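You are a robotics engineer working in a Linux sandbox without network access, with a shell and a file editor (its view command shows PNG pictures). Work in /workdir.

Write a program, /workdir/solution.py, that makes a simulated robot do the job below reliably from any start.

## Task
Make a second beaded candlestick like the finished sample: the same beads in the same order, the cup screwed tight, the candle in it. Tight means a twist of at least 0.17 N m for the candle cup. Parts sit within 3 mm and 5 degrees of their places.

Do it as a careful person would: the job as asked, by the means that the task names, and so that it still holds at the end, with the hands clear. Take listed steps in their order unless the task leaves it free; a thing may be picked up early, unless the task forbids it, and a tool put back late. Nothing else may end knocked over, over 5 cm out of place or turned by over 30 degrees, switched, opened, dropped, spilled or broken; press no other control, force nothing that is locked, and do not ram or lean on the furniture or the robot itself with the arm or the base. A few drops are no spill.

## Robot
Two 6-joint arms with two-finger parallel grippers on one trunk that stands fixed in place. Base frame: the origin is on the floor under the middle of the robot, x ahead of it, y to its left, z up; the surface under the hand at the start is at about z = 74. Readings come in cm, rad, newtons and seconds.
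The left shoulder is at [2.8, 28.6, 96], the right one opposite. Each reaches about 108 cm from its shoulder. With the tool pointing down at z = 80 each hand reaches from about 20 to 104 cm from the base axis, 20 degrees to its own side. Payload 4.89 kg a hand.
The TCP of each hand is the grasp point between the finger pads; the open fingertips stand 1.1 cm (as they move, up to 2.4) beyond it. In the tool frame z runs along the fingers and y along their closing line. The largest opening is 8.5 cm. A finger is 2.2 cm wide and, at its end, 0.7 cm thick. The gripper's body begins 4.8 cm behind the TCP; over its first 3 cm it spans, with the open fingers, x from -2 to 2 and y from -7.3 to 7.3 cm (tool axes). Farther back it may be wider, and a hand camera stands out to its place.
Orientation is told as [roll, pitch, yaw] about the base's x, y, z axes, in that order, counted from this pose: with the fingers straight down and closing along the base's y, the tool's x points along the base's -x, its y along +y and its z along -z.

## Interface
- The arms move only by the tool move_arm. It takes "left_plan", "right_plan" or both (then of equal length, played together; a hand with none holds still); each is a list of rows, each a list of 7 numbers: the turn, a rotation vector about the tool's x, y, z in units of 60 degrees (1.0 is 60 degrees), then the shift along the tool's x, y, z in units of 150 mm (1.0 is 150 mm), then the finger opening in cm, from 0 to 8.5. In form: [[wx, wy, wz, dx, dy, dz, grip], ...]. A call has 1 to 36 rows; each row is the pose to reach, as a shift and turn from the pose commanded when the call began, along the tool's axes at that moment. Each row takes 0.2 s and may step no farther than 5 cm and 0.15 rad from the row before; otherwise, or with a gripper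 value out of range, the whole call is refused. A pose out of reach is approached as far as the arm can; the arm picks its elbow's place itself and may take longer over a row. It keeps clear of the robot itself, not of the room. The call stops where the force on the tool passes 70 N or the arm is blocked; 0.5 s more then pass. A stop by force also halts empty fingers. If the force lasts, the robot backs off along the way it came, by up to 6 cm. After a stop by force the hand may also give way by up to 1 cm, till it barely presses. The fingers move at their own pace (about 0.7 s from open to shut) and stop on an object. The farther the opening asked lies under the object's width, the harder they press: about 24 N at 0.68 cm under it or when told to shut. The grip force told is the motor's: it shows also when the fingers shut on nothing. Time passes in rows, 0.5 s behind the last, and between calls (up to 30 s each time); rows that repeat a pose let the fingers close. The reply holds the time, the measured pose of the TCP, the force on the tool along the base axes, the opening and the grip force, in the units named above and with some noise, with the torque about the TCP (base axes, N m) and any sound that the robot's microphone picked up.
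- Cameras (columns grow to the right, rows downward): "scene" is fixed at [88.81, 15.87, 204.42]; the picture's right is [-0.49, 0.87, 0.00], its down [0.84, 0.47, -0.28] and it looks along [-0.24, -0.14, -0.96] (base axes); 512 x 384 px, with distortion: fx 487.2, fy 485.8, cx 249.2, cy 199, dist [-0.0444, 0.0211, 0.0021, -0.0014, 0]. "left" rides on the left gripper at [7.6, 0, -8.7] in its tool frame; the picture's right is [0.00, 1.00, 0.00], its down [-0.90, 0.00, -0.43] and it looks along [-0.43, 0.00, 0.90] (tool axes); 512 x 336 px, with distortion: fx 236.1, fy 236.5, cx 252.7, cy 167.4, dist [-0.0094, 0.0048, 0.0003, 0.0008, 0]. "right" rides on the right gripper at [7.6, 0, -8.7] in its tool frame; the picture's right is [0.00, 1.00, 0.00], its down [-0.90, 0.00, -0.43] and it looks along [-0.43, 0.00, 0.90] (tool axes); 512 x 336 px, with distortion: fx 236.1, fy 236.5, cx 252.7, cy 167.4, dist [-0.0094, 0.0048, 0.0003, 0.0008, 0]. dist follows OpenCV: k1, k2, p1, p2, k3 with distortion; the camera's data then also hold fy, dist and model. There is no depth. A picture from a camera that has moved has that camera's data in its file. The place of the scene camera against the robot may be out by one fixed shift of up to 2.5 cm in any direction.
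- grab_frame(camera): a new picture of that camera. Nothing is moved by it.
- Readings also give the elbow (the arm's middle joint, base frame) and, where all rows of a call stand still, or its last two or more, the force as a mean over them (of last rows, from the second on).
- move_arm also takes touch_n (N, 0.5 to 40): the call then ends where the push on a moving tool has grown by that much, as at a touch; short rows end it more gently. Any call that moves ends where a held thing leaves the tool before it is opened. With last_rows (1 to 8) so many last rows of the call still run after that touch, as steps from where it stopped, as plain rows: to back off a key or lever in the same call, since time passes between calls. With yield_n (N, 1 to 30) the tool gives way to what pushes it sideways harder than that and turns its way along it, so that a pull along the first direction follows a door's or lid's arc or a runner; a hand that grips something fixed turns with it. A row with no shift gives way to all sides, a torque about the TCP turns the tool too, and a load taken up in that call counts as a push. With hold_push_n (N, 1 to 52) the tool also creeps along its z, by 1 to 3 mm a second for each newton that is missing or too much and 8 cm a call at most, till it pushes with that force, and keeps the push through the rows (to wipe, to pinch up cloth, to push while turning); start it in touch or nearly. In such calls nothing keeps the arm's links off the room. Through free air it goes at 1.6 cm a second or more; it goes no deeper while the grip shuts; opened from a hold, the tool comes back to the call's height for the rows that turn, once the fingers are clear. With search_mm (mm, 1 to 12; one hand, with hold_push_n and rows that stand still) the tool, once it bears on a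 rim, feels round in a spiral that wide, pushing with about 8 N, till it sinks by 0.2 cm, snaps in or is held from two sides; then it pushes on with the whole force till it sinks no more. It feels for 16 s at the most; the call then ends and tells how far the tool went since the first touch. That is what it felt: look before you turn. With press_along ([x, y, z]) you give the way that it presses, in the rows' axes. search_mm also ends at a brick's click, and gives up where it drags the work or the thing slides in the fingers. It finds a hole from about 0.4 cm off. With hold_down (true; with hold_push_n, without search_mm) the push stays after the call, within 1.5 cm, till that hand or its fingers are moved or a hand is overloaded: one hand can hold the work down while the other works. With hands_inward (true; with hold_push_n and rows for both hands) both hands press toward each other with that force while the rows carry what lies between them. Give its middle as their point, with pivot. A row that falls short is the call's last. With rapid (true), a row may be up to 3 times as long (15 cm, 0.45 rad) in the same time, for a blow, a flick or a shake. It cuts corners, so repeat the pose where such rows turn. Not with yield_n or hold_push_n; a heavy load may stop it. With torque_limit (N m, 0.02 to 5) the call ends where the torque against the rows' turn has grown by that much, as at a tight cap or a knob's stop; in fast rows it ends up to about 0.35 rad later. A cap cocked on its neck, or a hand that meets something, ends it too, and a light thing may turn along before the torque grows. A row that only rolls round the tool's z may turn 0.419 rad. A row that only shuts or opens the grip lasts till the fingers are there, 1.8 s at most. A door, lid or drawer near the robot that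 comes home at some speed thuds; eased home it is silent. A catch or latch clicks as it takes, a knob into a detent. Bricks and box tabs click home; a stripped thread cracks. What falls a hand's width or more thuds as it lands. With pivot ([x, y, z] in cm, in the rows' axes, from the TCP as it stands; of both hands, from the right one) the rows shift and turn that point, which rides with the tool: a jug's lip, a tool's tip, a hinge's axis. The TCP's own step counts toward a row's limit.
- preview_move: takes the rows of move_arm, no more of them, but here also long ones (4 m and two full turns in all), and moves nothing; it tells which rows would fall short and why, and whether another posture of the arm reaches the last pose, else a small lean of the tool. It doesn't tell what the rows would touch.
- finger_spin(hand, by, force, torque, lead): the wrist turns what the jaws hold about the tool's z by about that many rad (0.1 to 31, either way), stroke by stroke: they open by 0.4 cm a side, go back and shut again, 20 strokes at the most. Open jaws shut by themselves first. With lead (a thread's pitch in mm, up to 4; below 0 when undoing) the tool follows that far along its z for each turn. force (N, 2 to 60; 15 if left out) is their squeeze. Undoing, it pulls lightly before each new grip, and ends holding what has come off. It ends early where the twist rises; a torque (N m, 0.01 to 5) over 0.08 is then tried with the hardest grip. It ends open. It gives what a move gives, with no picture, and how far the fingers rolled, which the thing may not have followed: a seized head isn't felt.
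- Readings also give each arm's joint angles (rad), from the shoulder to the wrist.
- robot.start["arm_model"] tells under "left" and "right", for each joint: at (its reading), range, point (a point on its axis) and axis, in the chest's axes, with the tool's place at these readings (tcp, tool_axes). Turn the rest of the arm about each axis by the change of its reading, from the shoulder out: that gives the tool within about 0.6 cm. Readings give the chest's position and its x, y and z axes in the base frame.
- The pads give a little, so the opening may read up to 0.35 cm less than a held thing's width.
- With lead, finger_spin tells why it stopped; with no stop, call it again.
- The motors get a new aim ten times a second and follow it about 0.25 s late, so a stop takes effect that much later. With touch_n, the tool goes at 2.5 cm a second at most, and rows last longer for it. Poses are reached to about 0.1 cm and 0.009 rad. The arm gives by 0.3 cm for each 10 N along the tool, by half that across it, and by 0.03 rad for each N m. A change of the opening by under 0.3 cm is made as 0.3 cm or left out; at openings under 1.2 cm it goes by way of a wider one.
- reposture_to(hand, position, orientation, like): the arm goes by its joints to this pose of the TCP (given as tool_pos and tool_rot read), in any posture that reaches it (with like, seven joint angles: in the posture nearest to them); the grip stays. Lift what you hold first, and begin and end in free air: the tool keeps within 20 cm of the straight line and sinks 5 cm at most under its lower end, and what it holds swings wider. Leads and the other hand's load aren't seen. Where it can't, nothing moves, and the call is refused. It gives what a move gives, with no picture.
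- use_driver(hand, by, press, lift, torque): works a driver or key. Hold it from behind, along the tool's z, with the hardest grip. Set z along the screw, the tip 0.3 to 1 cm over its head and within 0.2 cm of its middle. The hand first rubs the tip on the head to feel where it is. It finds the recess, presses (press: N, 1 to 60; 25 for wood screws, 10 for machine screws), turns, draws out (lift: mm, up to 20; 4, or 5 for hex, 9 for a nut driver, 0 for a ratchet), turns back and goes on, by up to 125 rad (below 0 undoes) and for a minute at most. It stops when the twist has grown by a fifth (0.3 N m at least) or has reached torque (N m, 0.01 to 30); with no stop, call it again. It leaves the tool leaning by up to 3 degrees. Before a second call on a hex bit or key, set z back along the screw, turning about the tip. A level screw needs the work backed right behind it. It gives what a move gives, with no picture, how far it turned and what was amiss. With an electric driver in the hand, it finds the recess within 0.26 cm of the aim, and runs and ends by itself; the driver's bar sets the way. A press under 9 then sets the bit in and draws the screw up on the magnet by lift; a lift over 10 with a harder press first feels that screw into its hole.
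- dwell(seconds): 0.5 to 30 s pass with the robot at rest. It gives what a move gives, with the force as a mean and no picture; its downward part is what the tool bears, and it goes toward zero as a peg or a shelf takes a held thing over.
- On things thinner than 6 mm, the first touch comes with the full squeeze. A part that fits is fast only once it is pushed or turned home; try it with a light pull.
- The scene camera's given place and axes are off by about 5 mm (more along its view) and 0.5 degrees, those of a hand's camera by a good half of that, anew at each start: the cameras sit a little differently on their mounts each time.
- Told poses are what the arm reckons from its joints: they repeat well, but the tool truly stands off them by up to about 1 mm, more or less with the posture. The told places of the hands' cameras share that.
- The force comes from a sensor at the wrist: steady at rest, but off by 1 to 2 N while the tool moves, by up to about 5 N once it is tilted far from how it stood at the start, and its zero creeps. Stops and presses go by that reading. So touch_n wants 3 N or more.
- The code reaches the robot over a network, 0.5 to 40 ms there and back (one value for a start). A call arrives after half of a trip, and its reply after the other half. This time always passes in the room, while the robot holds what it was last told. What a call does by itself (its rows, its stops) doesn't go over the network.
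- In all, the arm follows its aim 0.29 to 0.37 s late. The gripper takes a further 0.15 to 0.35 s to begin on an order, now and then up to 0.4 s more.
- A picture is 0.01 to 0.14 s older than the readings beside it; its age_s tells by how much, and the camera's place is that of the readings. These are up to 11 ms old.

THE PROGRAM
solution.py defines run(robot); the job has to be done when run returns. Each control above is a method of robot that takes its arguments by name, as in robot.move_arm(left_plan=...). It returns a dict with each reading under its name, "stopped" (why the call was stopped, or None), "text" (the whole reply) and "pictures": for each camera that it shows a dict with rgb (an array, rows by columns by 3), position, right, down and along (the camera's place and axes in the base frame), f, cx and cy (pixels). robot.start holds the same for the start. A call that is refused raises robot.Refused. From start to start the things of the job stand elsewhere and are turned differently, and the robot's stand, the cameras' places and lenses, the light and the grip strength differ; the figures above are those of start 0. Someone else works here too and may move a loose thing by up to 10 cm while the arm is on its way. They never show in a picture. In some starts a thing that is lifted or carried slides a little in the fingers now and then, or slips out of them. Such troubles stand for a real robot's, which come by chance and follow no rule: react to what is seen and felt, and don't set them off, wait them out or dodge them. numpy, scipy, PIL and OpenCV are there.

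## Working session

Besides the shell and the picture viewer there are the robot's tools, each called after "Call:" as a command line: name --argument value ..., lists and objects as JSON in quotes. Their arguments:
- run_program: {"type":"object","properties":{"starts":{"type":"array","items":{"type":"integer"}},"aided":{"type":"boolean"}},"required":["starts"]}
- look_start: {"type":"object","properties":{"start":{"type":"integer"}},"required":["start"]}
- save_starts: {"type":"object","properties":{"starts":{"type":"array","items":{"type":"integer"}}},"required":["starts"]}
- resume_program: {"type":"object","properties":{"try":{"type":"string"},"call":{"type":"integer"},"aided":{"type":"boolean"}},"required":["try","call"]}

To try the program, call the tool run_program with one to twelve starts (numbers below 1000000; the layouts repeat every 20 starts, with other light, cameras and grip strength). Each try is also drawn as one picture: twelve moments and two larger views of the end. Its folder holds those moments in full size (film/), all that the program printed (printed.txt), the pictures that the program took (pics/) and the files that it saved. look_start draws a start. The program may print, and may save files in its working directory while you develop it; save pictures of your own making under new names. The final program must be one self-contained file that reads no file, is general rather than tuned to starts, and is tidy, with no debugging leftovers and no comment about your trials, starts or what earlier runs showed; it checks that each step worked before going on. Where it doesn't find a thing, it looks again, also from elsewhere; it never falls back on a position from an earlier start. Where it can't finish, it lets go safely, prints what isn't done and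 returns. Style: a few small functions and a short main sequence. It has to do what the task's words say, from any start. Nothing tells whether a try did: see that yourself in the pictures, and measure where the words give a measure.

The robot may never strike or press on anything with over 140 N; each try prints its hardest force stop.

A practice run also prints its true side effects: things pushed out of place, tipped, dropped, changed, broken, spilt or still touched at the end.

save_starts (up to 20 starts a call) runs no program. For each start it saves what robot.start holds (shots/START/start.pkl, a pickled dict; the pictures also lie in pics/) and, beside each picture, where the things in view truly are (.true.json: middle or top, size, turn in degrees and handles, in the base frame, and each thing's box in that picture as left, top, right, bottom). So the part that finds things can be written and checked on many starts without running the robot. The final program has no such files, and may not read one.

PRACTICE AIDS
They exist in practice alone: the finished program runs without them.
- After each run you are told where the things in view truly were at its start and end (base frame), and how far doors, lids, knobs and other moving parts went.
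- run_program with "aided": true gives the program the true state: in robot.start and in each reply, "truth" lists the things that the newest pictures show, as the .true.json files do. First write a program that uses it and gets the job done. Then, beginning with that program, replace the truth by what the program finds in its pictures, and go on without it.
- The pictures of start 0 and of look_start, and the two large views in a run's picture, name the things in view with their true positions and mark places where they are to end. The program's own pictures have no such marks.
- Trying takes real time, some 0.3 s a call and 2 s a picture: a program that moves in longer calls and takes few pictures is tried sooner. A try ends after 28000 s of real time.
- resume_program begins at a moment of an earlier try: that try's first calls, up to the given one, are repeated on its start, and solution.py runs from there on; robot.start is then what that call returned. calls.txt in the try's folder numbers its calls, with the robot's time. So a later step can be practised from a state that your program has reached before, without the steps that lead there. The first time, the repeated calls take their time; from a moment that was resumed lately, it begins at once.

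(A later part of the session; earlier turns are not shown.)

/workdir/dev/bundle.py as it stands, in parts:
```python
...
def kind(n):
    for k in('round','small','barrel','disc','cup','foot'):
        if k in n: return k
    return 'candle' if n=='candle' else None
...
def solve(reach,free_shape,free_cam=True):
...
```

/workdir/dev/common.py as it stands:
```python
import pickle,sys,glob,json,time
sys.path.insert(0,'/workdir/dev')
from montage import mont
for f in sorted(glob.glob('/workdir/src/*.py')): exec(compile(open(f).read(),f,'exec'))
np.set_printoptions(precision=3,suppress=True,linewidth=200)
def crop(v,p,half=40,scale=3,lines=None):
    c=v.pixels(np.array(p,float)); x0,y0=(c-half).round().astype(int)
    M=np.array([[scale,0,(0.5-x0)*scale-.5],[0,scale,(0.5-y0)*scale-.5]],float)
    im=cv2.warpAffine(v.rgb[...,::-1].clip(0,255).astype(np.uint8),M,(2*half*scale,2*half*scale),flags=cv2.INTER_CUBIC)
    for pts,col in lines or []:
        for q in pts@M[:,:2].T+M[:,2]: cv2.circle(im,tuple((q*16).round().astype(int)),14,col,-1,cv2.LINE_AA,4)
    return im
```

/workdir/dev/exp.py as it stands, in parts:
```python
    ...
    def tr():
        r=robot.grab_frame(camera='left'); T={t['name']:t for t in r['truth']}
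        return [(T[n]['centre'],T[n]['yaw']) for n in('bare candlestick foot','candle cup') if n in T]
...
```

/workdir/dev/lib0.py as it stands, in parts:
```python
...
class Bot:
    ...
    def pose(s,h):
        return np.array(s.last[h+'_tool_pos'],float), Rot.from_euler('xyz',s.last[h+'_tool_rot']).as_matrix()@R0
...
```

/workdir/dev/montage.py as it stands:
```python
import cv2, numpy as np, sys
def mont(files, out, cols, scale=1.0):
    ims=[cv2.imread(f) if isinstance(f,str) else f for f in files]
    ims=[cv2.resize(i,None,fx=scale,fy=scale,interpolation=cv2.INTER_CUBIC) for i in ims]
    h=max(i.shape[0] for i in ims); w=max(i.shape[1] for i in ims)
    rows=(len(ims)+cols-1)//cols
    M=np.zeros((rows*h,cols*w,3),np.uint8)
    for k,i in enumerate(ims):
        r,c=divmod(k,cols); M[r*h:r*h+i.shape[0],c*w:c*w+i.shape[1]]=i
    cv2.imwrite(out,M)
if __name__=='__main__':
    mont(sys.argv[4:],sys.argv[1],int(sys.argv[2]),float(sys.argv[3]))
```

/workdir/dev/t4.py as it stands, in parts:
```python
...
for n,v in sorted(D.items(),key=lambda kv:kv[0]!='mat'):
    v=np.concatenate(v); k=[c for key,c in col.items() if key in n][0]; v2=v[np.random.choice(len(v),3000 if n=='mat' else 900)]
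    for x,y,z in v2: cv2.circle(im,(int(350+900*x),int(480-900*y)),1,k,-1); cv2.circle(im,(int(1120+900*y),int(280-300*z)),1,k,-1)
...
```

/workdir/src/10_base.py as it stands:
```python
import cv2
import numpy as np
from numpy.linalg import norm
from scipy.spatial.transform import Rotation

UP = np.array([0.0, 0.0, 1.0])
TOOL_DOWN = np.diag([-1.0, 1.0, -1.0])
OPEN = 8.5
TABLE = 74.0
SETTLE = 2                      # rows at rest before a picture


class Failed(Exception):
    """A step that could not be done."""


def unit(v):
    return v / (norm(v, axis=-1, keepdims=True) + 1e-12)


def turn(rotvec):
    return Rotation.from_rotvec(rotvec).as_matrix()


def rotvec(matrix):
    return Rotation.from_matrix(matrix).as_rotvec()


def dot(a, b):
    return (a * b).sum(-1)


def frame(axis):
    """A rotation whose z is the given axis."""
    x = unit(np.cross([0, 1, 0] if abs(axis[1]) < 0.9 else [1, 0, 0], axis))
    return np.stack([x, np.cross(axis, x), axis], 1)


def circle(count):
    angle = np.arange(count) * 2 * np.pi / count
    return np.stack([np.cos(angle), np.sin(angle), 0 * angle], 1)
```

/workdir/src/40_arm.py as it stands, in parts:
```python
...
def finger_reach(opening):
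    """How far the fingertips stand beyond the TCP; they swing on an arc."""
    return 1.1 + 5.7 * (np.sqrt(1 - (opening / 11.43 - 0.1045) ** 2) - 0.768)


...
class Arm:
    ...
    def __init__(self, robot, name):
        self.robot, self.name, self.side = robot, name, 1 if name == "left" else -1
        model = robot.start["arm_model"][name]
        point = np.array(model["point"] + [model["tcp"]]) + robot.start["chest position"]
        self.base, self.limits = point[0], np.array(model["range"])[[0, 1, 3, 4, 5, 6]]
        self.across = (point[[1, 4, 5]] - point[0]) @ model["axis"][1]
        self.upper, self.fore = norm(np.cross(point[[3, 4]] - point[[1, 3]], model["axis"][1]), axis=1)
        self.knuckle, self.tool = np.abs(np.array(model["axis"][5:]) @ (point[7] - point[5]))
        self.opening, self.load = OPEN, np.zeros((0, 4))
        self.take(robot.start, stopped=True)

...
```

View /workdir/view/a.png

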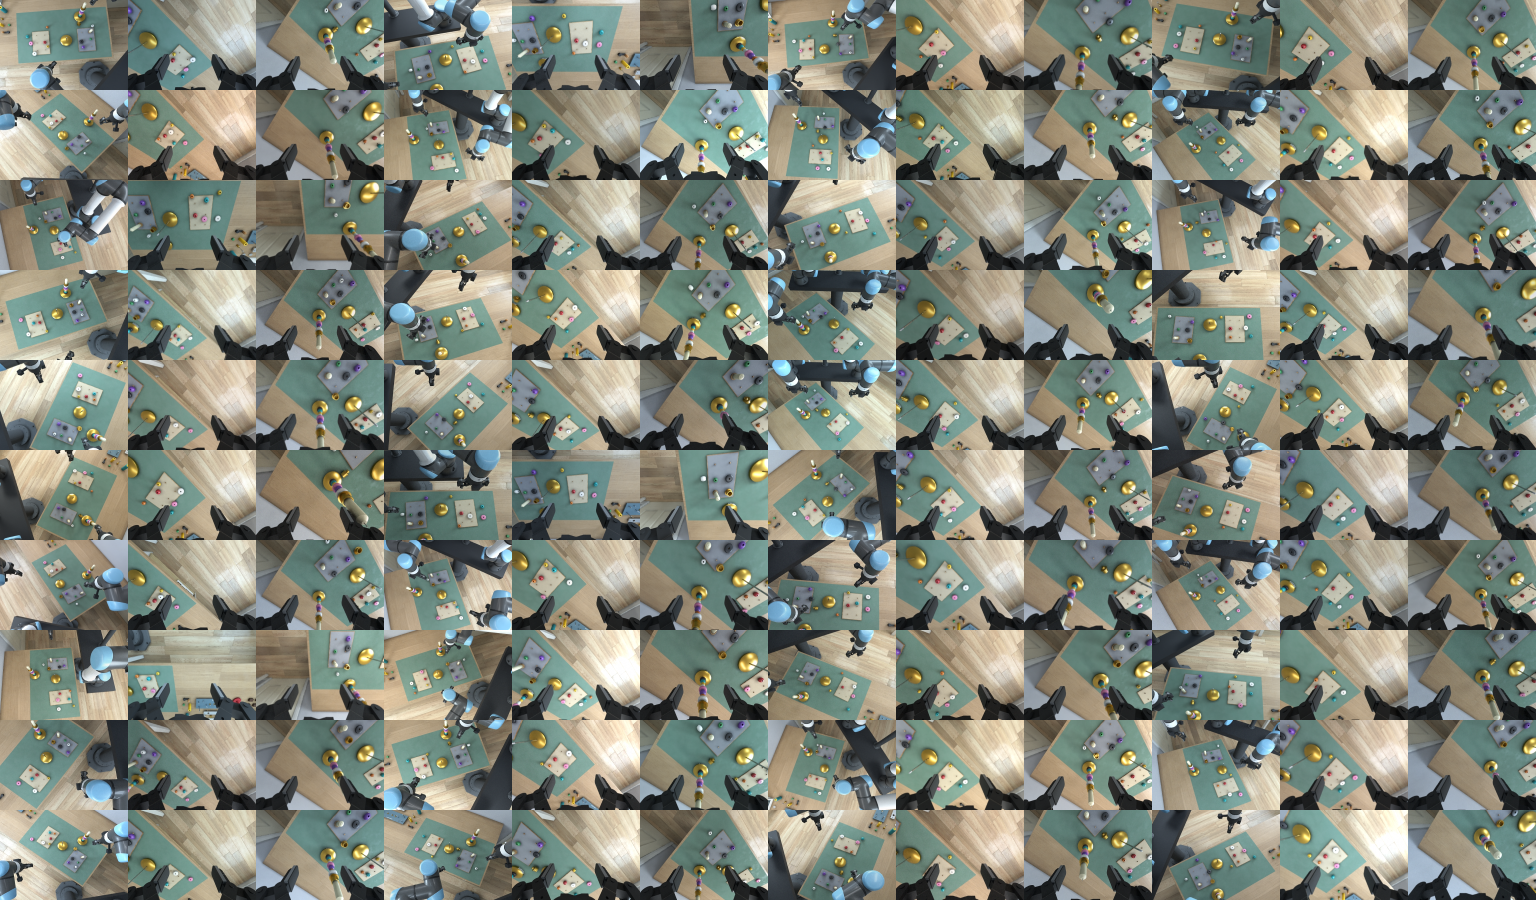

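```bash
cd /workdir && sed -i 's/k=\[c for key,c in col.items() if key in n\]\[0\]/k=(0,0,0)/' dev/t4.py && python3 dev/t4.py | tail -n +17
```

```text
crank handle             36 [ 0.032  0.054 -0.093] [0.047 0.046 0.283]
shots/305 right [125.5  174.5  166.25] 0.33
shots/428 left [107.062 149.938 145.188] 0.09
shots/439 left [121.062 163.688 156.5  ] 0.27
shots/8 left [117.812 146.5   129.375] 0.07
shots/9 right [108.781 129.688 110.844] 0.29
```

```bash
cd /workdir && cat > src/15_things.py <<'EOF'


# ---------------------------------------------------------------- things

class Thing:
    """A turned part. pieces are convex profiles of (radius, height), holes the rims of its bores."""

    def __init__(self, name, colour, pieces, holes=(), width=None, grip_level=None):
        self.name, self.colour, self.holes = name, colour, list(holes)
        self.pieces = [np.array(piece, float) for piece in pieces]
        profile = np.concatenate(self.pieces)
        self.radius, self.bottom, self.top = profile[:, 0].max(), profile[:, 1].min(), profile[:, 1].max()
        self.width = width or 2 * self.radius
        self.grip_level = grip_level        # how far down its axis the fingertips go; None: round its middle
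        self.is_bead = len(self.holes) == 2
        self.centre, self.axis = None, UP

    def depth(self, axis):
        """How far its lowest point lies under its centre."""
        radius, height = np.concatenate(self.pieces).T
        return (radius * norm(axis[:2]) - height * axis[2]).max()

    def balls(self):
        """Balls (x, y, z, radius) that cover it."""
        spare = max(0.0, self.top - self.radius / 2)
        return np.array([[*(self.centre + along * self.axis), self.radius] for along in np.linspace(-spare, spare, 5)])

    def cylinders(self):
        """Upright cylinders (x, y, radius, top) that cover it."""
        if self.axis[2] < 0.9:
            return [(x, y, r, z + r) for x, y, z, r in self.balls()]
        return [(*self.centre[:2], piece[:, 0].max(), self.centre[2] + piece[:, 1].max()) for piece in self.pieces]


class Stick(Thing):
    """A candlestick's foot and rod with the parts that sit on it; its centre lies on the mat."""
    DOME, TIP = 2.35, 18.53

    def __init__(self, name):
        super().__init__(name, "yellow", [[(5.07, 0), (5.07, 1.37), (3, 2), (0.3, self.DOME)],
                                          [(0.29, self.DOME), (0.29, self.TIP - 0.1), (0.23, self.TIP)]])
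        self.parts, self.level = [], self.DOME

    def seat(self, part):
        """Height of the part's centre when it goes on next."""
        return self.level + part.seat

    def add(self, part):
        pieces = [piece + (0, self.seat(part)) for piece in part.pieces]
        self.level += part.rise
        rod = [np.maximum(self.pieces[-1], (0, self.level))] if part.is_bead else []
        self.pieces = self.pieces[:None if self.parts and not self.parts[-1].is_bead else -1] + pieces + rod
        self.top = max(self.top, pieces[-1][:, 1].max())
        self.parts.append(part)


def bead(colour, shape):
    height, half = {"disc": (1.3, [(1.893, 0.26), (1.85, 0.42), (1.72, 0.55), (1.54, 0.6)]),
                    "round": (2.5, [(1.435, 0), (1.41, 0.3), (1.31, 0.6), (1.13, 0.9), (0.84, 1.185)]),
                    "small": (1.9, [(1.138, 0), (1.115, 0.22), (1.05, 0.44), (0.93, 0.66), (0.73, 0.885)]),
                    "barrel": (2.6, [(1.212, 0), (1.19, 0.32), (1.12, 0.63), (1.01, 0.95), (0.85, 1.26)])}[shape]
    end = half[-1][1] - 0.03
    part = Thing(f"{colour} {shape} bead", colour, [half + [(r, -z) for r, z in half]], [(0.372, end), (0.372, -end)])
    part.seat, part.rise = height / 2, height
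    return part


def kit():
    """The beads that the kit holds, its cup and its candle. seat and rise tell how each stacks."""
    beads = [bead(*kind.split()) for kind in (
        "black disc", "white disc", "pink disc", "teal round", "purple round", "red round",
        "yellow small", "orange small", "green small", "white barrel")]
    cup = Thing("cup", "yellow", [[(0.75, -1.8), (0.8, -1.75), (0.8, -0.8)], [(0.8, -0.8), (1.9, -0.45), (1.9, -0.31)],
                                  [(1.44, -0.31), (1.44, 1.7), (1.36, 1.78)]], [(1.16, 1.74)], 2.88, 0.0)
    candle = Thing("candle", "cream", [[(1.05, -4.35), (1.05, 3.06), (0.3, 3.65)]], grip_level=-0.5)
    cup.seat, cup.rise, candle.seat, candle.rise = 1.8, 1.65, 4.35, 8.7
    return beads, cup, candle
EOF
cat > src/20_view.py <<'EOF'


# ---------------------------------------------------------------- pictures

MAT_RGB = np.array([100, 133, 123], np.float32)
# red-green and green-blue tint, lightness, spread of the tints, spread of the lightness
COLOURS = {"mat": (-0.080, 0.026, -0.05, 0.014, 0.4), "beige": (0.010, 0.036, 0.3, 0.010, 0.35),
           "grey": (-0.025, -0.022, 0.05, 0.010, 0.25), "wood": (0.050, 0.055, 0.1, 0.020, 0.45),
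           "black": (-0.022, -0.022, -0.75, 0.016, 0.3), "white": (-0.016, 0.000, 0.45, 0.010, 0.3),
           "cream": (-0.011, 0.039, 0.35, 0.009, 0.4), "yellow": (0.066, 0.200, -0.1, 0.040, 0.6),
           "orange": (0.180, 0.130, -0.1, 0.036, 0.5), "red": (0.290, -0.018, -0.3, 0.050, 0.5),
           "pink": (0.115, -0.068, 0.2, 0.026, 0.45), "purple": (0.078, -0.215, -0.15, 0.045, 0.5),
           "teal": (-0.245, -0.017, -0.15, 0.040, 0.5), "green": (-0.205, 0.125, -0.25, 0.040, 0.5)}


def mat_colour(rgb):
    """The mat's colour in a picture: the commonest of its greenish tints."""
    small = cv2.resize(rgb, None, fx=0.25, fy=0.25, interpolation=cv2.INTER_AREA).reshape(-1, 3)
    tone = np.log((small + 2) / MAT_RGB)
    tint = tone[:, [0, 2]] - tone[:, 1:2]
    weight = np.exp(-20 * np.maximum(tint.sum(1), 0)) * (tone[:, 1] > -0.8)
    count = np.histogram2d(*tint.T, bins=40, range=[(-0.4, 0.4)] * 2, weights=weight)[0]
    peak = np.array(np.unravel_index(cv2.GaussianBlur(count, (0, 0), 1).argmax(), count.shape)) * 0.02 - 0.39
    near = (norm(tint - peak, axis=1) < 0.04) & (weight > 0)
    return np.median(small[near], 0) if near.mean() > 0.02 and abs(peak.sum()) < 0.2 else MAT_RGB


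class View:
    """A picture, balanced on the mat, and its camera, whose right, down and along are the columns of axes."""

    def __init__(self, picture):
        rgb = np.asarray(picture["rgb"], np.float32)
        self.rgb = cv2.GaussianBlur(rgb * (MAT_RGB / mat_colour(rgb)), (0, 0), 0.5)
        self.eye = np.array(picture["position"], float)
        self.axes = np.array([picture["right"], picture["down"], picture["along"]], float).T
        self.focal = np.array([picture["f"], picture.get("fy", picture["f"])])
        self.middle = np.array([picture["cx"], picture["cy"]])
        self.dist = np.array(picture.get("dist", np.zeros(5)), float)
        self.clear = np.pad(np.ones(np.subtract(rgb.shape[:2], 6), np.float32), 3)

    def remount(self, change):
        """Shift and turn the camera along its own axes."""
        self.eye, self.axes = self.eye + self.axes @ change[:3], self.axes @ turn(change[3:])

    def pixels(self, points):
        local = (points - self.eye) @ self.axes
        x, y = np.moveaxis(local[..., :2] / np.maximum(local[..., 2:], 0.5), -1, 0)
        k1, k2, p1, p2, k3 = self.dist
        r = np.minimum(x * x + y * y, 2.5)
        gain = 1 + r * (k1 + r * (k2 + r * k3)) + 2 * (p1 * y + p2 * x)
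        return np.stack([x * gain + p2 * r, y * gain + p1 * r], -1) * self.focal + self.middle

    def cover(self, mask, points):
        """Blank the convex hull of the points in a mask."""
        hull = cv2.convexHull(self.pixels(points).round().astype(np.int32))
        cv2.polylines(cv2.fillConvexPoly(mask, hull, 0), [hull], True, 0, 3)

    @cached_property
    def likeness(self):
        """For each colour, how surely each pixel has it."""
        red, green, blue = cv2.split(self.rgb)
        total = red + green + blue + 30
        a, b, light = (red - green) / total, (green - blue) / total, np.log(total / 386)
        odds = {name: (1 + (((a - a0) ** 2 + (b - b0) ** 2) / tint ** 2 + ((light - light0) / shade) ** 2) / 8) ** -5
                / (tint * shade) for name, (a0, b0, light0, tint, shade) in COLOURS.items()}
        total = sum(odds.values())
        return {name: odd / total for name, odd in odds.items()}

    def at(self, image, points):
        return sample(image, self.pixels(points))


def sample(image, pixels):
    """Values of an image between its pixels; zero outside."""
    rows = np.ascontiguousarray(pixels, np.float32).reshape(-1, pixels.shape[-2], 2)
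    return cv2.remap(image, rows, None, cv2.INTER_LINEAR).reshape(pixels.shape[:-1] + image.shape[2:])
EOF
cat > src/30_see.py <<'EOF'


# ---------------------------------------------------------------- finding and measuring

RING = circle(40)
LYING = list(circle(24))
DIRECTIONS = [UP] + [np.sin(tilt) * side + np.cos(tilt) * UP for tilt in np.radians(range(15, 181, 15))
                     for side in circle(max(1, int(24 * np.sin(tilt))))]


def surface(profile, centre, axis):
    profile = np.reshape(profile, (-1, 1, 2))
    return centre + (profile[..., :1] * RING + profile[..., 1:] * UP).reshape(-1, 3) @ frame(axis).T


def outline(view, thing, centre, axis):
    """Points on the edges that a thing shows in a view, their outward normals, and which lie on a hole."""
    sight = view.eye - centre
    pieces = sorted(thing.pieces, key=lambda piece: abs(piece[:, 1].mean() - sight @ axis))
    holes = [(r, z) for r, z in thing.holes if np.sign(z) * unit(sight - z * axis) @ axis > 0.3]
    found, fronts = [], []
    for index, profile in enumerate(pieces + holes):
        cloud = surface(profile, centre, axis)
        flat = view.pixels(cloud)
        loop = cv2.convexHull(flat.astype(np.float32), returnPoints=False)[:, 0]
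        loop = np.append(loop, loop[0])
        sides = np.diff(flat[loop], axis=0)
        length = np.append(0, np.cumsum(norm(sides, axis=1)))
        marks = np.arange(0, length[-1], max(1.5, length[-1] / 300))
        points = np.stack([np.interp(marks, length, column) for column in cloud[loop].T], 1)
        normals = unit(sides)[:, ::-1] * (1, -1)
        shown, is_hole = np.ones(len(marks), bool), index >= len(pieces)
        for front, limit in [] if is_hole else fronts:
            shown &= (view.pixels(points) @ front.T - limit).max(1) > 1.5
        fronts.append((normals, dot(normals, flat[loop[1:]])))
        found.append((points[shown], normals[np.searchsorted(length, marks[shown], "right") - 1],
                      np.full(shown.sum(), is_hole)))
    return [np.concatenate(column) for column in zip(*found)]


def edges(view, pixels, normals, holes, reach):
    """How far along each normal the nearest good edge lies, and how clear it is (0 to 1)."""
    offsets = np.arange(-reach - 1, reach + 1.01, 0.25)
    across = normals[:, None, ::-1] * (0.8, -0.8)
    line = pixels[:, None] + offsets[:, None] * normals[:, None]
    strip = sum(sample(view.rgb, line + side * across) for side in (-1, 0, 1)) / 3

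    def peak(values, middle, spread):
        step = values[:, 4:] - values[:, :-4]
        slope = norm(step, axis=-1) * (~holes[:, None] | (step.sum(-1) > 0))
        best = np.argmax((slope * np.exp(-0.5 * ((offsets[2:-2] - middle) / spread) ** 2))[:, 2:-2], 1) + 2
        before, here, after = (slope[np.arange(len(best)), best + k] for k in (-2, 0, 2))
        shift = 0.25 * (before - after) / np.minimum(before - 2 * here + after, -1e-6)
        return offsets[best + 2] + shift.clip(-0.5, 0.5), here * (np.abs(shift) < 0.5)

    rough, strength = peak(strip, 0, reach)
    return peak(strip ** 2.2, rough[:, None], 1.5)[0], np.minimum(strength / 10, 1) ** 2


def misfit(view, thing, centre, axis, reach):
    """The outline's points in view, how their pixels move as they do, their errors and their weights."""
    points, normals, holes = outline(view, thing, centre, axis)
    pixels = view.pixels(points)
    shown = sample(view.clear, pixels) > 0.9
    shown[:1] |= not shown.any()
    points, normals, holes, pixels = points[shown], normals[shown], holes[shown], pixels[shown]
    error, clarity = edges(view, pixels, normals, holes, reach)
    slopes = dot(view.pixels(points + 0.001 * np.eye(3)[:, None]) - pixels, normals).T / 0.001
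    return points, slopes, error, clarity / (1 + (3 * error / reach) ** 2) ** 2


def fit(views, thing, spread, axis=None, reaches=(5, 4, 3, 2, 2, 2)):
    """Centre and axis that lay the outline on the views' edges. spread: how far x, y, z and the lean may be off."""
    centre, axis = thing.centre, thing.axis if axis is None else axis
    spread, moved = np.append(spread, spread[3]), np.zeros(5)
    sideways = frame(axis)[:, :2]
    for reach in reaches:
        prior = 1 / ((spread * reach / 2) ** 2 + moved ** 2 / 4)
        matrix, pull = np.diag(prior), -prior * moved
        for view in views:
            points, slopes, error, weight = misfit(view, thing, centre, axis, reach)
            rows = np.hstack([slopes, np.cross(points - centre, slopes) @ sideways])
            matrix, pull = matrix + rows.T * weight @ rows / 2, pull + rows.T @ (weight * error) / 2
        step = np.linalg.solve(matrix, pull)
        centre, axis, moved = centre + step[:3], turn(sideways @ step[3:]) @ axis, moved + step
    return centre, axis


def support(view, thing, centre, axis):
    """For each point of the outline, how well an edge bears it out (0 to 1)."""
    return misfit(view, thing, centre, axis, 2.5)[3]


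def contrast(view, like, thing, centre, axis, shifts):
    """How well a thing's outline, moved by each of the shifts, encloses a patch of its colour (up to 1)."""
    points, normals, holes = outline(view, thing, centre, axis)
    pixels, normals = view.pixels(points[~holes]), normals[~holes]
    inner, outer = pixels - 1.5 * normals, pixels + 2 * normals
    moves = (view.pixels(centre + shifts) - view.pixels(centre))[:, None]
    return (sample(like, inner + moves) - sample(like, outer + moves)).mean(1)


def grid(span, step):
    steps = np.arange(-span, span + step / 2, step)
    return np.stack(np.meshgrid(steps, steps, 0, indexing="ij"), -1)[:, :, 0]


def spot(view, thing, around, span, hidden=()):
    """Places (score, centre, axis) near a point where a view seems to show the thing at rest, the best first."""
    mask = view.clear.copy()
    for other in hidden:
        for piece in other.pieces:
            view.cover(mask, surface(piece, other.centre, other.axis))
    like = cv2.GaussianBlur(view.likeness[thing.colour] * mask, (0, 0), 0.8)
    plane = grid(span, 0.3) + (*around[:2], BOARD + 1)
    flat = view.at(like, plane)
    blobs = cv2.GaussianBlur(flat, (0, 0), thing.radius * 2) - cv2.GaussianBlur(flat, (0, 0), thing.radius * 4)
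    peaks = (blobs == cv2.dilate(blobs, np.ones((7, 7)))) & (blobs > 0.08)
    axes = [UP] if isinstance(thing, Stick) else [UP] + LYING[:12:3] if thing.is_bead else [UP, -UP] + LYING
    shifts = grid(max(0.8, min(thing.top, 3) / 2 + thing.radius / 4), 0.15).reshape(-1, 3)
    places = []
    for peak in plane[peaks][np.argsort(-blobs[peaks])[:5]]:
        trials = []
        for axis in axes:
            height = TABLE if isinstance(thing, Stick) else (TABLE + BOARD) / 2 + thing.depth(axis)
            seen = max(height, peak[2])
            centre = view.eye + (peak - view.eye) * (seen - view.eye[2]) / (peak[2] - view.eye[2])
            centre[2] = height
            scores = contrast(view, like, thing, centre, axis, shifts)
            trials.append((scores.max(), centre + shifts[scores.argmax()], axis))
        places.append(max(trials, key=lambda trial: trial[0]))
    return sorted(places, key=lambda place: -place[0])
EOF
python3 - <<'EOF'
s=open('/workdir/src/10_base.py').read()
s=s.replace("import cv2\n","from functools import cached_property\n\nimport cv2\n").replace("TABLE = 74.0\n","TABLE, BOARD, PEG = 74.0, 74.6, 75.3\n")
open('/workdir/src/10_base.py','w').write(s)
EOF
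cat >> dev/common.py <<'EOF'
def finger_cover(v,pose,w):
    for pts in finger_hulls(w): v.cover(v.clear,pose[0]+pts@pose[1].T)
def finger_hulls(opening):
    half,tip=opening/2,finger_reach(opening)
    tipbox=[(1.15,half,tip),(1.15,half+.8,tip),(1.15,half,tip-3.8),(1.4,half+2.2,tip-3)]
    link=[(1.4,half+.2,tip-3.8),(1.6,half+2.2,tip-2.8),(2,half/2+5.5,-3.5),(2,7.3,-6),(2,half/2,-4.6)]
    palm=[(2,7,-4.7),(2,-7,-4.7),(2,7,-7),(2,-7,-7)]
    return [np.array([np.multiply(p,(a,s,1)) for p in box for a in(-1,1)]) for s in(-1,1) for box in(tipbox,link)]+[np.array([np.multiply(p,(a,1,1)) for p in palm for a in(-1,1)])]
_cams=pickle.load(open('/workdir/dev/bundle_lin.pkl','rb'))[0]
def mkview(l,start=None):
    v=View(l['pic'])
    if 'pose' in l:
        x=_cams.get((start,l['cam']))
        if x is not None: rot=l['pose'][1]; v.eye=v.eye+rot@x[:3]; v.axes=turn(rot@x[3:6]/100)@v.axes
        finger_cover(v,l['pose'],l['w'])
    return v
def tname(t):
    n=t.name
    if n=='cup': return 'candle cup'
    w=n.split()
    return f'small {w[0]} bead' if len(w)>1 and w[1]=='small' else n
EOF
cat > dev/t2.py <<'EOF'
from common import *
L=pickle.load(open('runs/006_start143/log.pkl','rb')); L2=pickle.load(open('runs/007_start28/log.pkl','rb'))
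pal={'mat':(90,130,90),'beige':(150,190,210),'grey':(130,120,120),'wood':(50,90,140),'black':(0,0,0),'white':(255,255,255),'cream':(255,150,0),'yellow':(0,220,255),'orange':(0,120,255),'red':(0,0,220),'pink':(220,150,255),'purple':(200,0,130),'teal':(200,200,0),'green':(0,220,0)}
ims=[]
for l,s in[(L[1],'143'),(L[17],'143'),(L[31],'143'),([l for l in L2 if l['tag']=='gripped'][3],None)]:
    t=time.time(); v=mkview(l,s); K=v.likeness; print(time.time()-t,K['mat'].dtype)
    im=v.rgb[...,::-1].clip(0,255).astype(np.uint8).copy(); im[v.clear<.5,2]+=70
    ims+=[im,sum(K[k][...,None]*np.array(c) for k,c in pal.items()).astype(np.uint8)]
mont(ims,'view/a.png',2,1.2)
EOF
python3 dev/t2.py
```

```text
0.02818918228149414 float32
0.016237497329711914 float32
0.008757829666137695 float32
0.008104562759399414 float32
```

View /workdir/view/a.png

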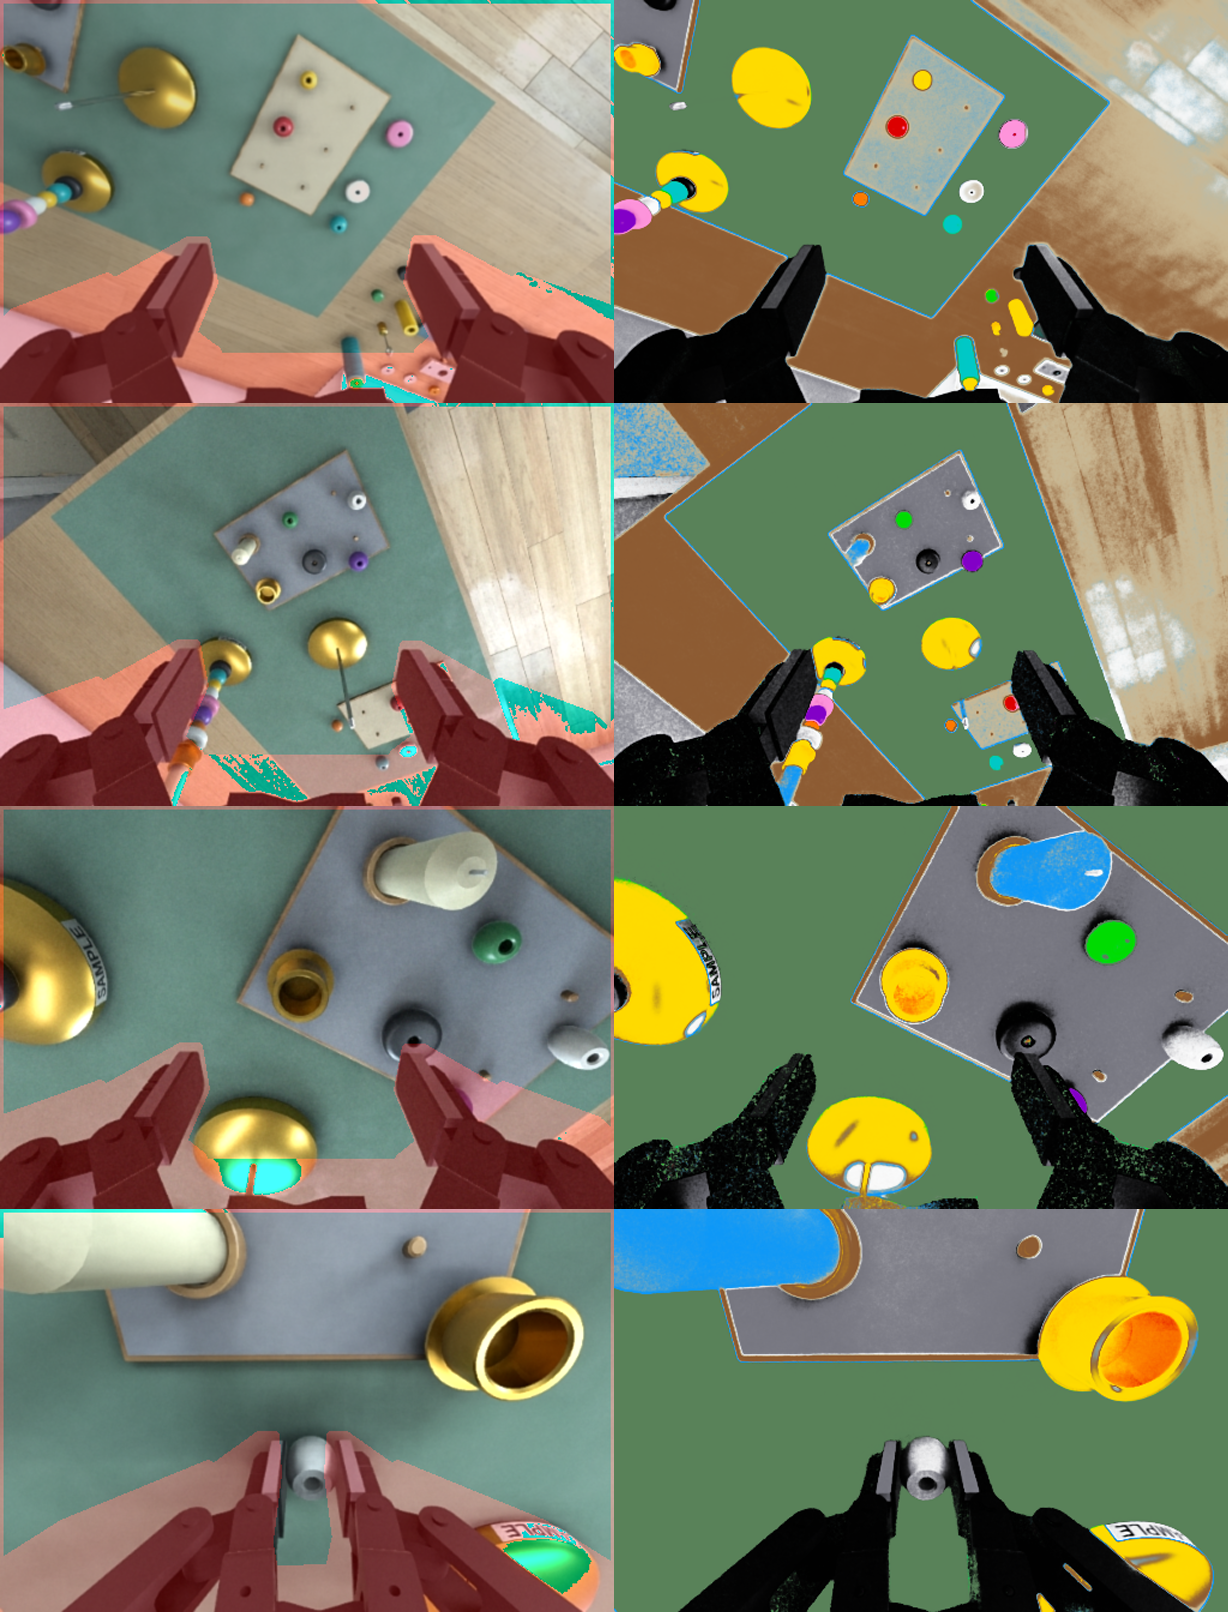

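```bash
cd /workdir && cat >> src/30_see.py <<'EOF'


def borne_out(view, thing):
    """The share of a thing's outline that lies on edges of the view."""
    weights = support(view, thing, thing.centre, thing.axis)
    return weights.sum() / max(len(weights), 15)


def measure(views, thing, spread):
    """Set a thing's centre and axis to what suits the views best, whichever way it leans."""
    def evidence(pose):
        return sum((support(view, thing, *pose) - 0.4).sum() for view in views)

    poses = [fit(views, thing, spread)]
    others = [axis for axis in DIRECTIONS if axis[2] > -0.01 or not thing.is_bead]
    others.sort(key=lambda axis: -evidence((poses[0][0], axis)))
    poses += [fit(views, thing, (*spread[:3], 0.2), axis) for axis in others[:4]]
    best = max(poses, key=evidence)
    thing.centre, thing.axis = best if evidence(best) > evidence(poses[0]) + 3 else poses[0]
    if thing.is_bead and thing.axis[2] < 0:
        thing.axis = -thing.axis


def calibrate(views, stick):
    """The error of a hand camera's mount, from views of the stick out of different poses."""
    total = np.zeros(9)
    prior = 1 / np.array([0.3] * 3 + [0.007] * 3 + [2, 2, 0.1]) ** 2
    for reach in (9, 9, 7, 7, 5, 4, 3, 2.5, 2, 2, 2):
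        matrix, pull = np.diag(prior), -prior * total
        for view in views:
            points, slopes, error, weight = misfit(view, stick, stick.centre, UP, reach)
            rows = np.hstack([-slopes @ view.axes, -np.cross(points - view.eye, slopes) @ view.axes, slopes])
            matrix, pull = matrix + rows.T * weight @ rows, pull + rows.T @ (weight * error)
        step = np.linalg.solve(matrix, pull)
        total, stick.centre = total + step, stick.centre + step[6:]
        for view in views:
            view.remount(step[:6])
    return total[:6]


def sits_on(view, stick, part):
    """How well a view shows the part as the next on the stick (up to 1), by its colour and its width."""
    centre = stick.centre + UP * stick.seat(part)
    toward = unit((view.eye - centre) * (1, 1, 0))
    side, like = np.cross(UP, toward), view.likeness[part.colour]
    face = [centre + part.width / 2 * (np.cos(a) * toward + np.sin(a) * side) + UP * up * part.top
            for a in np.linspace(-1, 1, 7) for up in (-0.4, 0, 0.3)]
    flanks = [centre + side * s * (part.width / 2 + 0.35) for s in (-1, 1)]
    return float(view.at(like, np.array(face)).mean() - 0.4 * view.at(like, np.array(flanks)).mean())


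def read_beads(views, centre, beads):
    """The beads on a stick, from the foot upward."""
    stick = Stick("model")
    stick.centre = centre
    while stick.level < Stick.TIP - 1.5:
        left = [part for part in beads if part not in stick.parts]
        scores = [max(sits_on(view, stick, part) for view in views) for part in left]
        if max(scores, default=0) < 0.3:
            break
        stick.add(left[np.argmax(scores)])
    return stick.parts
EOF
sed -i 's/palm=\[(2,7,-4.7),(2,-7,-4.7)/palm=[(2,7,-5.4),(2,-7,-5.4)/' dev/common.py
cat > dev/t5.py <<'EOF'
from common import *
cams=_cams
for d in sorted(glob.glob('runs/006*')):
    s=d[-3:]; L=pickle.load(open(d+'/log.pkl','rb'))
    for cam in('left','right'):
        ls=[l for l in L if l['cam']==cam and l['tag']=='foot']
        if len(ls)<3: continue
        vs=[mkview(l) for l in ls]; tr=[[t['centre'] for t in l['truth'] if 'bare' in t['name']][0] for l in ls]
        keep=[i for i in range(len(ls)) if tr[i]==tr[-1]]; vs=[vs[i] for i in keep]
        st=Stick('foot'); t0=time.time(); p=spot(vs[0],st,np.array(tr[-1]),12); st.centre=p[0][1]; t1=time.time()
        x=calibrate(vs,st); rot=ls[keep[0]]['pose'][1]; A=rot.T@vs[0].axes
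        y=np.append(A@x[:3],A@x[3:]*100)
        print(s,cam,len(vs),round(p[0][0],2),'diff',y-cams[(s,cam)][:6],'pos',(st.centre+UP*9.3-tr[-1]).round(2),np.round([borne_out(v,st) for v in vs],2),round(t1-t0,2),round(time.time()-t1,2))
    beads,cup,candle=kit(); out=[]
    for l in L:
        if l['tag']=='sample':
            v=mkview(l,s); c=np.array([t['centre'] for t in l['truth'] if 'sample' in t['name']][0]); c[2]=74
            r=read_beads([v],c,beads); st=Stick('m'); st.centre=c; o=[]
            for b in r:
                sc=sorted([sits_on(v,st,x) for x in beads]); o.append(f'{b.name[:2]}{b.name.split()[1][0]} {sc[-1]:.2f}/{sc[-2]:.2f}'); st.add(b)
            for b in(cup,candle): o.append(f'{sits_on(v,st,b):.2f}'); st.add(b)
            print('   ',' '.join(o))
EOF
python3 dev/t5.py
```

```text
Traceback (most recent call last):
  File "/workdir/dev/t5.py", line 2, in <module>
    cams=_cams
         ^^^^^
NameError: name '_cams' is not defined
```

```bash
cd /workdir && sed -i 's/_cams/CAMS/g' dev/common.py dev/t5.py && python3 dev/t5.py
```

```text
100 left 5 0.34 diff [ 0.127  0.075 -0.273  0.113 -0.087  0.172] pos [ 0.15 -0.01 -0.05] [0.65 0.71 0.62 0.76 0.6 ] 0.02 0.1
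100 right 5 0.33 diff [ 0.167  0.1   -0.079  0.1   -0.293 -0.02 ] pos [ 0.2   0.06 -0.2 ] [0.7  0.7  0.58 0.72 0.58] 0.01 0.1
    -0.27 -0.08
    bld 0.37/0.12 ter 0.93/0.77 yes 0.91/0.03 whb 0.73/0.00 pid 0.92/0.06 pur 0.89/0.79 ors 0.84/0.14 whd 0.65/0.26 0.77 0.85
122 left 5 0.42 diff [ 0.07   0.036 -0.171 -0.016 -0.24  -0.003] pos [-0.06  0.04  0.1 ] [0.75 0.73 0.74 0.77 0.68] 0.02 0.09
122 right 5 0.41 diff [-0.242  0.012  0.064 -0.024  0.513 -0.101] pos [-0.08  0.02  0.1 ] [0.74 0.7  0.75 0.83 0.71] 0.01 0.09
    -0.25 -0.00
    bld 0.40/0.07 ter 0.98/0.85 yes 0.91/0.07 whb 0.64/0.00 pid 0.96/0.05 pur 0.91/0.86 ors 0.80/0.11 whd 0.54/0.13 0.79 0.82
143 left 5 0.43 diff [ 0.043 -0.04  -0.228  0.09  -0.03  -0.164] pos [-0.05 -0.12  0.13] [0.73 0.71 0.74 0.77 0.71] 0.01 0.09
143 right 5 0.42 diff [-0.032  0.026 -0.066  0.035  0.183  0.182] pos [ 0.03 -0.03 -0.01] [0.78 0.71 0.76 0.84 0.73] 0.02 0.09
    -0.27 0.03
    bld 0.36/0.07 ter 0.96/0.80 yes 0.83/0.09 whb 0.68/0.00 pid 0.93/0.06 pur 0.88/0.80 ors 0.83/0.09 whd 0.66/0.23 0.78 0.75
166 left 5 0.45 diff [ 0.087 -0.056 -0.211  0.036  0.005 -0.196] pos [-0.04 -0.04  0.12] [0.75 0.68 0.72 0.78 0.76] 0.02 0.09
166 right 5 0.44 diff [-0.066 -0.06  -0.066  0.029  0.168 -0.134] pos [ 0.16 -0.03 -0.  ] [0.77 0.7  0.79 0.84 0.71] 0.03 0.09
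    -0.28 -0.07
    -0.20 0.04
188 left 5 0.38 diff [-0.048  0.025 -0.118  0.074  0.022  0.039] pos [0.08 0.   0.04] [0.66 0.67 0.58 0.65 0.62] 0.01 0.09
188 right 5 0.48 diff [-0.042 -0.025 -0.055 -0.096  0.156  0.074] pos [ 0.02 -0.02  0.03] [0.79 0.72 0.71 0.82 0.61] 0.01 0.1
    -0.32 0.08
    bld 0.32/0.07 ter 0.99/0.85 yes 0.87/0.09 whb 0.70/0.00 pid 0.96/0.06 pur 0.95/0.87 ors 0.84/0.11 whd 0.74/0.26 0.84 0.87
211 left 5 0.41 diff [ 0.03  -0.034 -0.187 -0.17   0.217 -0.138] pos [-0.03 -0.02  0.11] [0.7  0.73 0.69 0.7  0.67] 0.01 0.1
211 right 5 0.33 diff [ 0.022 -0.154 -0.079 -0.186  0.091 -0.245] pos [ 0.11 -0.11 -0.06] [0.71 0.66 0.68 0.84 0.69] 0.01 0.1
    -0.27 0.02
    -0.19 0.01
232 left 5 0.4 diff [-0.044  0.05  -0.122  0.018  0.169  0.075] pos [-0.01  0.05  0.06] [0.78 0.74 0.74 0.86 0.69] 0.01 0.09
232 right 5 0.4 diff [-0.28  -0.108  0.252  0.264  0.339 -0.307] pos [ 0.06 -0.21 -0.02] [0.73 0.71 0.67 0.73 0.69] 0.01 0.09
    bld 0.31/0.05 ter 0.91/0.65 yes 0.92/0.02 whb 0.70/0.00 pid 0.97/0.03 pur 0.90/0.87 ors 0.81/0.15 whd 0.76/0.32 0.79 0.73
    bld 0.33/0.12 ter 0.93/0.77 yes 0.88/0.04 whb 0.76/0.00 pid 0.93/0.05 pur 0.90/0.82 ors 0.80/0.10 whd 0.57/0.23 0.77 0.78
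257 left 5 0.4 diff [ 0.011  0.007 -0.196  0.025 -0.027  0.158] pos [-0.03 -0.03  0.11] [0.72 0.71 0.69 0.79 0.64] 0.01 0.1
257 right 5 0.42 diff [-0.012 -0.027 -0.081 -0.145  0.255 -0.098] pos [-0.12 -0.04 -0.03] [0.75 0.74 0.74 0.79 0.68] 0.01 0.09
    -0.35 0.15
    bld 0.43/0.03 ter 0.97/0.78 yes 0.87/0.08 whb 0.74/0.01 pid 0.96/0.04 pur 0.92/0.85 ors 0.87/0.13 whd 0.62/0.24 0.77 0.84
```

```bash
cd /workdir && python3 - <<'EOF'
s=open('src/30_see.py').read()
s=s.replace("[2, 2, 0.1]","[2, 2, 0.01]")
s=s.replace("""    face = [centre + part.width / 2 * (np.cos(a) * toward + np.sin(a) * side) + UP * up * part.top
            for a in np.linspace(-1, 1, 7) for up in (-0.4, 0, 0.3)]""","""    face = [centre + 0.45 * part.width * (np.cos(a) * toward + np.sin(a) * side) + UP * up * part.top
            for a in np.linspace(-1, 1, 7) for up in (0, 0.25, 0.5)]""")
s=s.replace("""    places = []
    for peak""","""    shape = Thing(thing.name, thing.colour, thing.pieces[:1]) if isinstance(thing, Stick) else thing
    places = []
    for peak""").replace("scores = contrast(view, like, thing,","scores = contrast(view, like, shape,")
open('src/30_see.py','w').write(s)
EOF
cat > dev/t6.py <<'EOF'
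from common import *
# spot in wide views
rows={}
def test(v,truth,tag):
    T={t['name']:t for t in truth}; beads,cup,candle=kit(); hid=[]
    mid=np.array([62.,5,74])
    ps=spot(v,Stick('f'),mid,60)
    for n in('bare candlestick foot','finished sample candlestick'):
        if n not in T: continue
        c=np.array(T[n]['centre']); c[2]=74; st=Stick(n); st.centre=c
        if 'sample' in n:
            for k in(0,3,6,9,2,4,7,1): st.add(beads[k])
            st.add(cup); st.add(candle)
        hid.append(st)
        if v.at(v.clear,c+circle(8)*5).min()>.5:
            m=[p for p in ps if norm((p[1]-c)[:2])<2]
            rows.setdefault(n,[]).append((m[0][0] if m else 0,max([p[0] for p in ps if min(norm((p[1]-np.array(T[k]['centre']))[:2]) for k in T if 'stick' in k)>3],default=0),tag))
    for b in beads+[cup,candle]:
        if tname(b) not in T: continue
        c=np.array(T[tname(b)]['centre'])
        if v.at(v.clear,c+circle(8)*2.5).min()<.5: continue
        ps=spot(v,b,mid,60,hid)
        good=[p for p in ps if norm((p[1]-c)[:2])<2]; bad=[p for p in ps if norm((p[1]-c)[:2])>=2 and v.at(cv2.blur(v.likeness['mat'],(61,61)),p[1][None])[0]>.05]
        rows.setdefault(b.name,[]).append((good[0][0] if good else 0,bad[0][0] if bad else 0,tag))
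t=time.time();n=0
for d in sorted(glob.glob('runs/006*')):
    for l in pickle.load(open(d+'/log.pkl','rb')):
        if l['tag']=='survey': test(mkview(l),l['truth'],d[-3:]+l['cam'][0]); n+=1
for s in list(range(300,320))+list(range(420,440)):
    st=pickle.load(open(f'shots/{s}/start.pkl','rb'))
    for c in('left','right'):
        l=dict(pic=st['pictures'][c],cam=c,w=8.5,pose=(np.array(st[c+'_tool_pos']),Rotation.from_euler('xyz',st[c+'_tool_rot']).as_matrix()@TOOL_DOWN))
        test(mkview(l),json.load(open(f'shots/{s}/pics/000_{c}.true.json'))['things'],f'{s}{c[0]}'); n+=1
print((time.time()-t)/n)
for k,r in rows.items():
    g=np.array([x[0] for x in r]); b=np.array([x[1] for x in r])
    print(f'{k:28s}',len(r),'good',np.percentile(g,[0,10,50]).round(2),'bad',np.percentile(b,[50,90,100]).round(2),[(x[2],round(float(x[0]),2),round(float(x[1]),2)) for x in r if x[0]<x[1] or x[0]<.3][:7])
EOF
python3 dev/t6.py; python3 dev/t5.py | cut -c1-170 | head -24
```

```text
0.2128626381357511
bare candlestick foot        73 good [0.43 0.62 0.69] bad [0.17 0.31 0.52] []
white disc bead              54 good [0.   0.67 0.81] bad [0.   0.41 0.52] [('188l', 0.0, 0.3), ('308l', 0.0, 0.42)]
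pink disc bead               48 good [0.   0.57 0.88] bad [0.   0.04 0.41] [('301l', 0.0, 0.0), ('421l', 0.0, 0.0)]
teal round bead              45 good [0.   0.58 0.87] bad [0.   0.34 0.73] [('301l', 0.0, 0.0), ('421l', 0.0, 0.0)]
red round bead               54 good [0.26 0.51 0.73] bad [0. 0. 0.] [('305r', 0.27, 0.0), ('318r', 0.26, 0.0)]
yellow small bead            57 good [0.   0.7  0.88] bad [0.43 0.52 0.6 ] [('188l', 0.0, 0.55), ('308l', 0.0, 0.52), ('424r', 0.36, 0.42), ('428l', 0.0, 0.0)]
orange small bead            55 good [0.23 0.54 0.73] bad [0.   0.26 0.31] [('100r', 0.23, 0.0)]
cup                          63 good [0.43 0.52 0.59] bad [0.25 0.33 0.46] []
black disc bead              59 good [0.   0.43 0.55] bad [0.13 0.44 0.71] [('211r', 0.51, 0.53), ('305r', 0.53, 0.56), ('312r', 0.57, 0.71), ('317r', 0.0, 0.38), ('428r', 0.43, 0.45)]
purple round bead            42 good [0.82 0.86 0.89] bad [0. 0. 0.] []
green small bead             31 good [0.73 0.78 0.84] bad [0.   0.   0.08] []
white barrel bead            29 good [0.62 0.68 0.74] bad [0.35 0.73 0.79] [('122r', 0.72, 0.79), ('432l', 0.69, 0.73), ('434r', 0.69, 0.73)]
candle                       43 good [0.35 0.42 0.49] bad [0.23 0.32 0.68] [('301l', 0.58, 0.67), ('308l', 0.58, 0.63), ('421l', 0.59, 0.68), ('429l', 0.37, 0.4)]
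finished sample candlestick  45 good [0.29 0.47 0.55] bad [0.21 0.29 0.37] [('432l', 0.29, 0.13)]
100 left 5 0.73 diff [ 0.129  0.061 -0.311  0.078 -0.082  0.21 ] pos [ 0.15 -0.02 -0.  ] [0.66 0.7  0.62 0.77 0.56] 0.02 0.1
100 right 5 0.7 diff [ 0.184  0.043 -0.276 -0.07  -0.202  0.3  ] pos [ 0.2  -0.02 -0.  ] [0.69 0.68 0.55 0.71 0.48] 0.01 0.11
    bld 0.70/0.19 ter 0.98/0.72 yes 0.99/0.01 whb 0.61/0.00 pid 0.96/0.22 pur 0.99/0.67 ors 0.93/0.23 whd 0.76/0.02 0.98 0.82
    bld 0.63/0.57 ter 0.99/0.40 yes 0.99/0.01 whb 0.72/0.04 pid 0.97/0.35 pur 0.99/0.50 ors 0.88/0.30 whd 0.65/0.02 0.98 0.87
122 left 5 0.71 diff [ 0.115  0.031 -0.128 -0.029 -0.331  0.016] pos [-0.06  0.03  0.01] [0.75 0.72 0.74 0.72 0.66] 0.01 0.1
122 right 5 0.71 diff [-0.23   0.007  0.1   -0.055  0.525 -0.059] pos [-0.08  0.02  0.01] [0.74 0.7  0.74 0.74 0.66] 0.01 0.09
    bld 0.78/0.23 ter 0.99/0.70 yes 0.99/0.00 whb 0.57/0.00 pid 0.95/0.19 pur 1.00/0.73 ors 0.95/0.20 whd 0.68/0.11 0.98 0.81
    bld 0.76/0.58 ter 0.99/0.48 yes 0.99/0.00 whb 0.57/0.00 pid 0.96/0.33 pur 1.00/0.59 ors 0.93/0.21 whd 0.46/0.01 0.98 0.83
143 left 5 0.71 diff [ 0.065 -0.055 -0.206  0.033 -0.014 -0.094] pos [-0.05 -0.13  0.01] [0.72 0.7  0.73 0.69 0.66] 0.01 0.09
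143 right 5 0.72 diff [-0.038  0.027 -0.071  0.038  0.194  0.183] pos [ 0.03 -0.03 -0.  ] [0.77 0.72 0.76 0.85 0.73] 0.01 0.1
    bld 0.71/0.21 ter 0.99/0.76 yes 0.99/0.01 whb 0.67/0.00 pid 0.95/0.23 pur 0.99/0.70 ors 0.93/0.23 whd 0.74/0.03 0.98 0.83
    bld 0.71/0.52 ter 0.99/0.47 yes 0.99/0.00 whb 0.70/0.00 pid 0.97/0.36 pur 0.99/0.51 ors 0.90/0.25 whd 0.67/0.01 0.98 0.83
166 left 5 0.75 diff [ 0.139 -0.06  -0.163  0.025 -0.082 -0.178] pos [-0.04 -0.05  0.01] [0.76 0.68 0.71 0.66 0.71] 0.02 0.09
166 right 5 0.75 diff [-0.069 -0.059 -0.068  0.03   0.174 -0.136] pos [ 0.16 -0.03 -0.  ] [0.77 0.7  0.79 0.84 0.71] 0.02 0.09
    bld 0.72/0.15 ter 0.99/0.78 yes 0.99/0.00 whb 0.57/0.00 pid 0.96/0.21 pur 1.00/0.71 ors 0.92/0.24 whd 0.76/0.03 0.98 0.75
    bld 0.57/0.33 ter 0.98/0.66 yes 0.99/0.01 whb 0.71/0.00 pid 0.97/0.29 pur 0.98/0.59 ors 0.89/0.28 whd 0.71/0.02 0.97 0.82
188 left 5 0.73 diff [-0.023  0.022 -0.105  0.066 -0.03   0.019] pos [0.08 0.   0.  ] [0.66 0.68 0.59 0.64 0.63] 0.01 0.09
188 right 5 0.71 diff [-0.044 -0.02  -0.041 -0.1    0.166  0.081] pos [ 0.02 -0.01  0.  ] [0.79 0.73 0.71 0.82 0.61] 0.01 0.1
    bld 0.71/0.45 ter 0.99/0.61 yes 0.99/0.00 whb 0.48/0.01 pid 0.96/0.34 pur 1.00/0.55 ors 0.91/0.21 whd 0.52/0.02 0.99 0.62
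    bld 0.72/0.60 ter 0.99/0.59 yes 0.99/0.00 whb 0.58/0.00 pid 0.97/0.40 pur 1.00/0.58 ors 0.84/0.32 whd 0.71/0.01 0.98 0.88
211 left 5 0.71 diff [ 0.081 -0.042 -0.144 -0.19   0.122 -0.117] pos [-0.03 -0.03  0.01] [0.69 0.73 0.67 0.67 0.63] 0.01 0.09
211 right 5 0.59 diff [ 0.009 -0.155 -0.109 -0.176  0.102 -0.309] pos [ 0.11 -0.11 -0.  ] [0.7  0.65 0.68 0.83 0.68] 0.01 0.09
    bld 0.58/0.14 ter 0.99/0.78 yes 0.99/0.00 whb 0.66/0.00 pid 0.96/0.17 pur 1.00/0.76 ors 0.93/0.23 whd 0.76/0.02 0.98 0.56
    bld 0.43/0.17 ter 0.98/0.87 yes 0.95/0.01 whb 0.76/0.00 pid 0.97/0.16 pur 0.96/0.78 ors 0.89/0.24 whd 0.63/0.01 0.97 0.55
```

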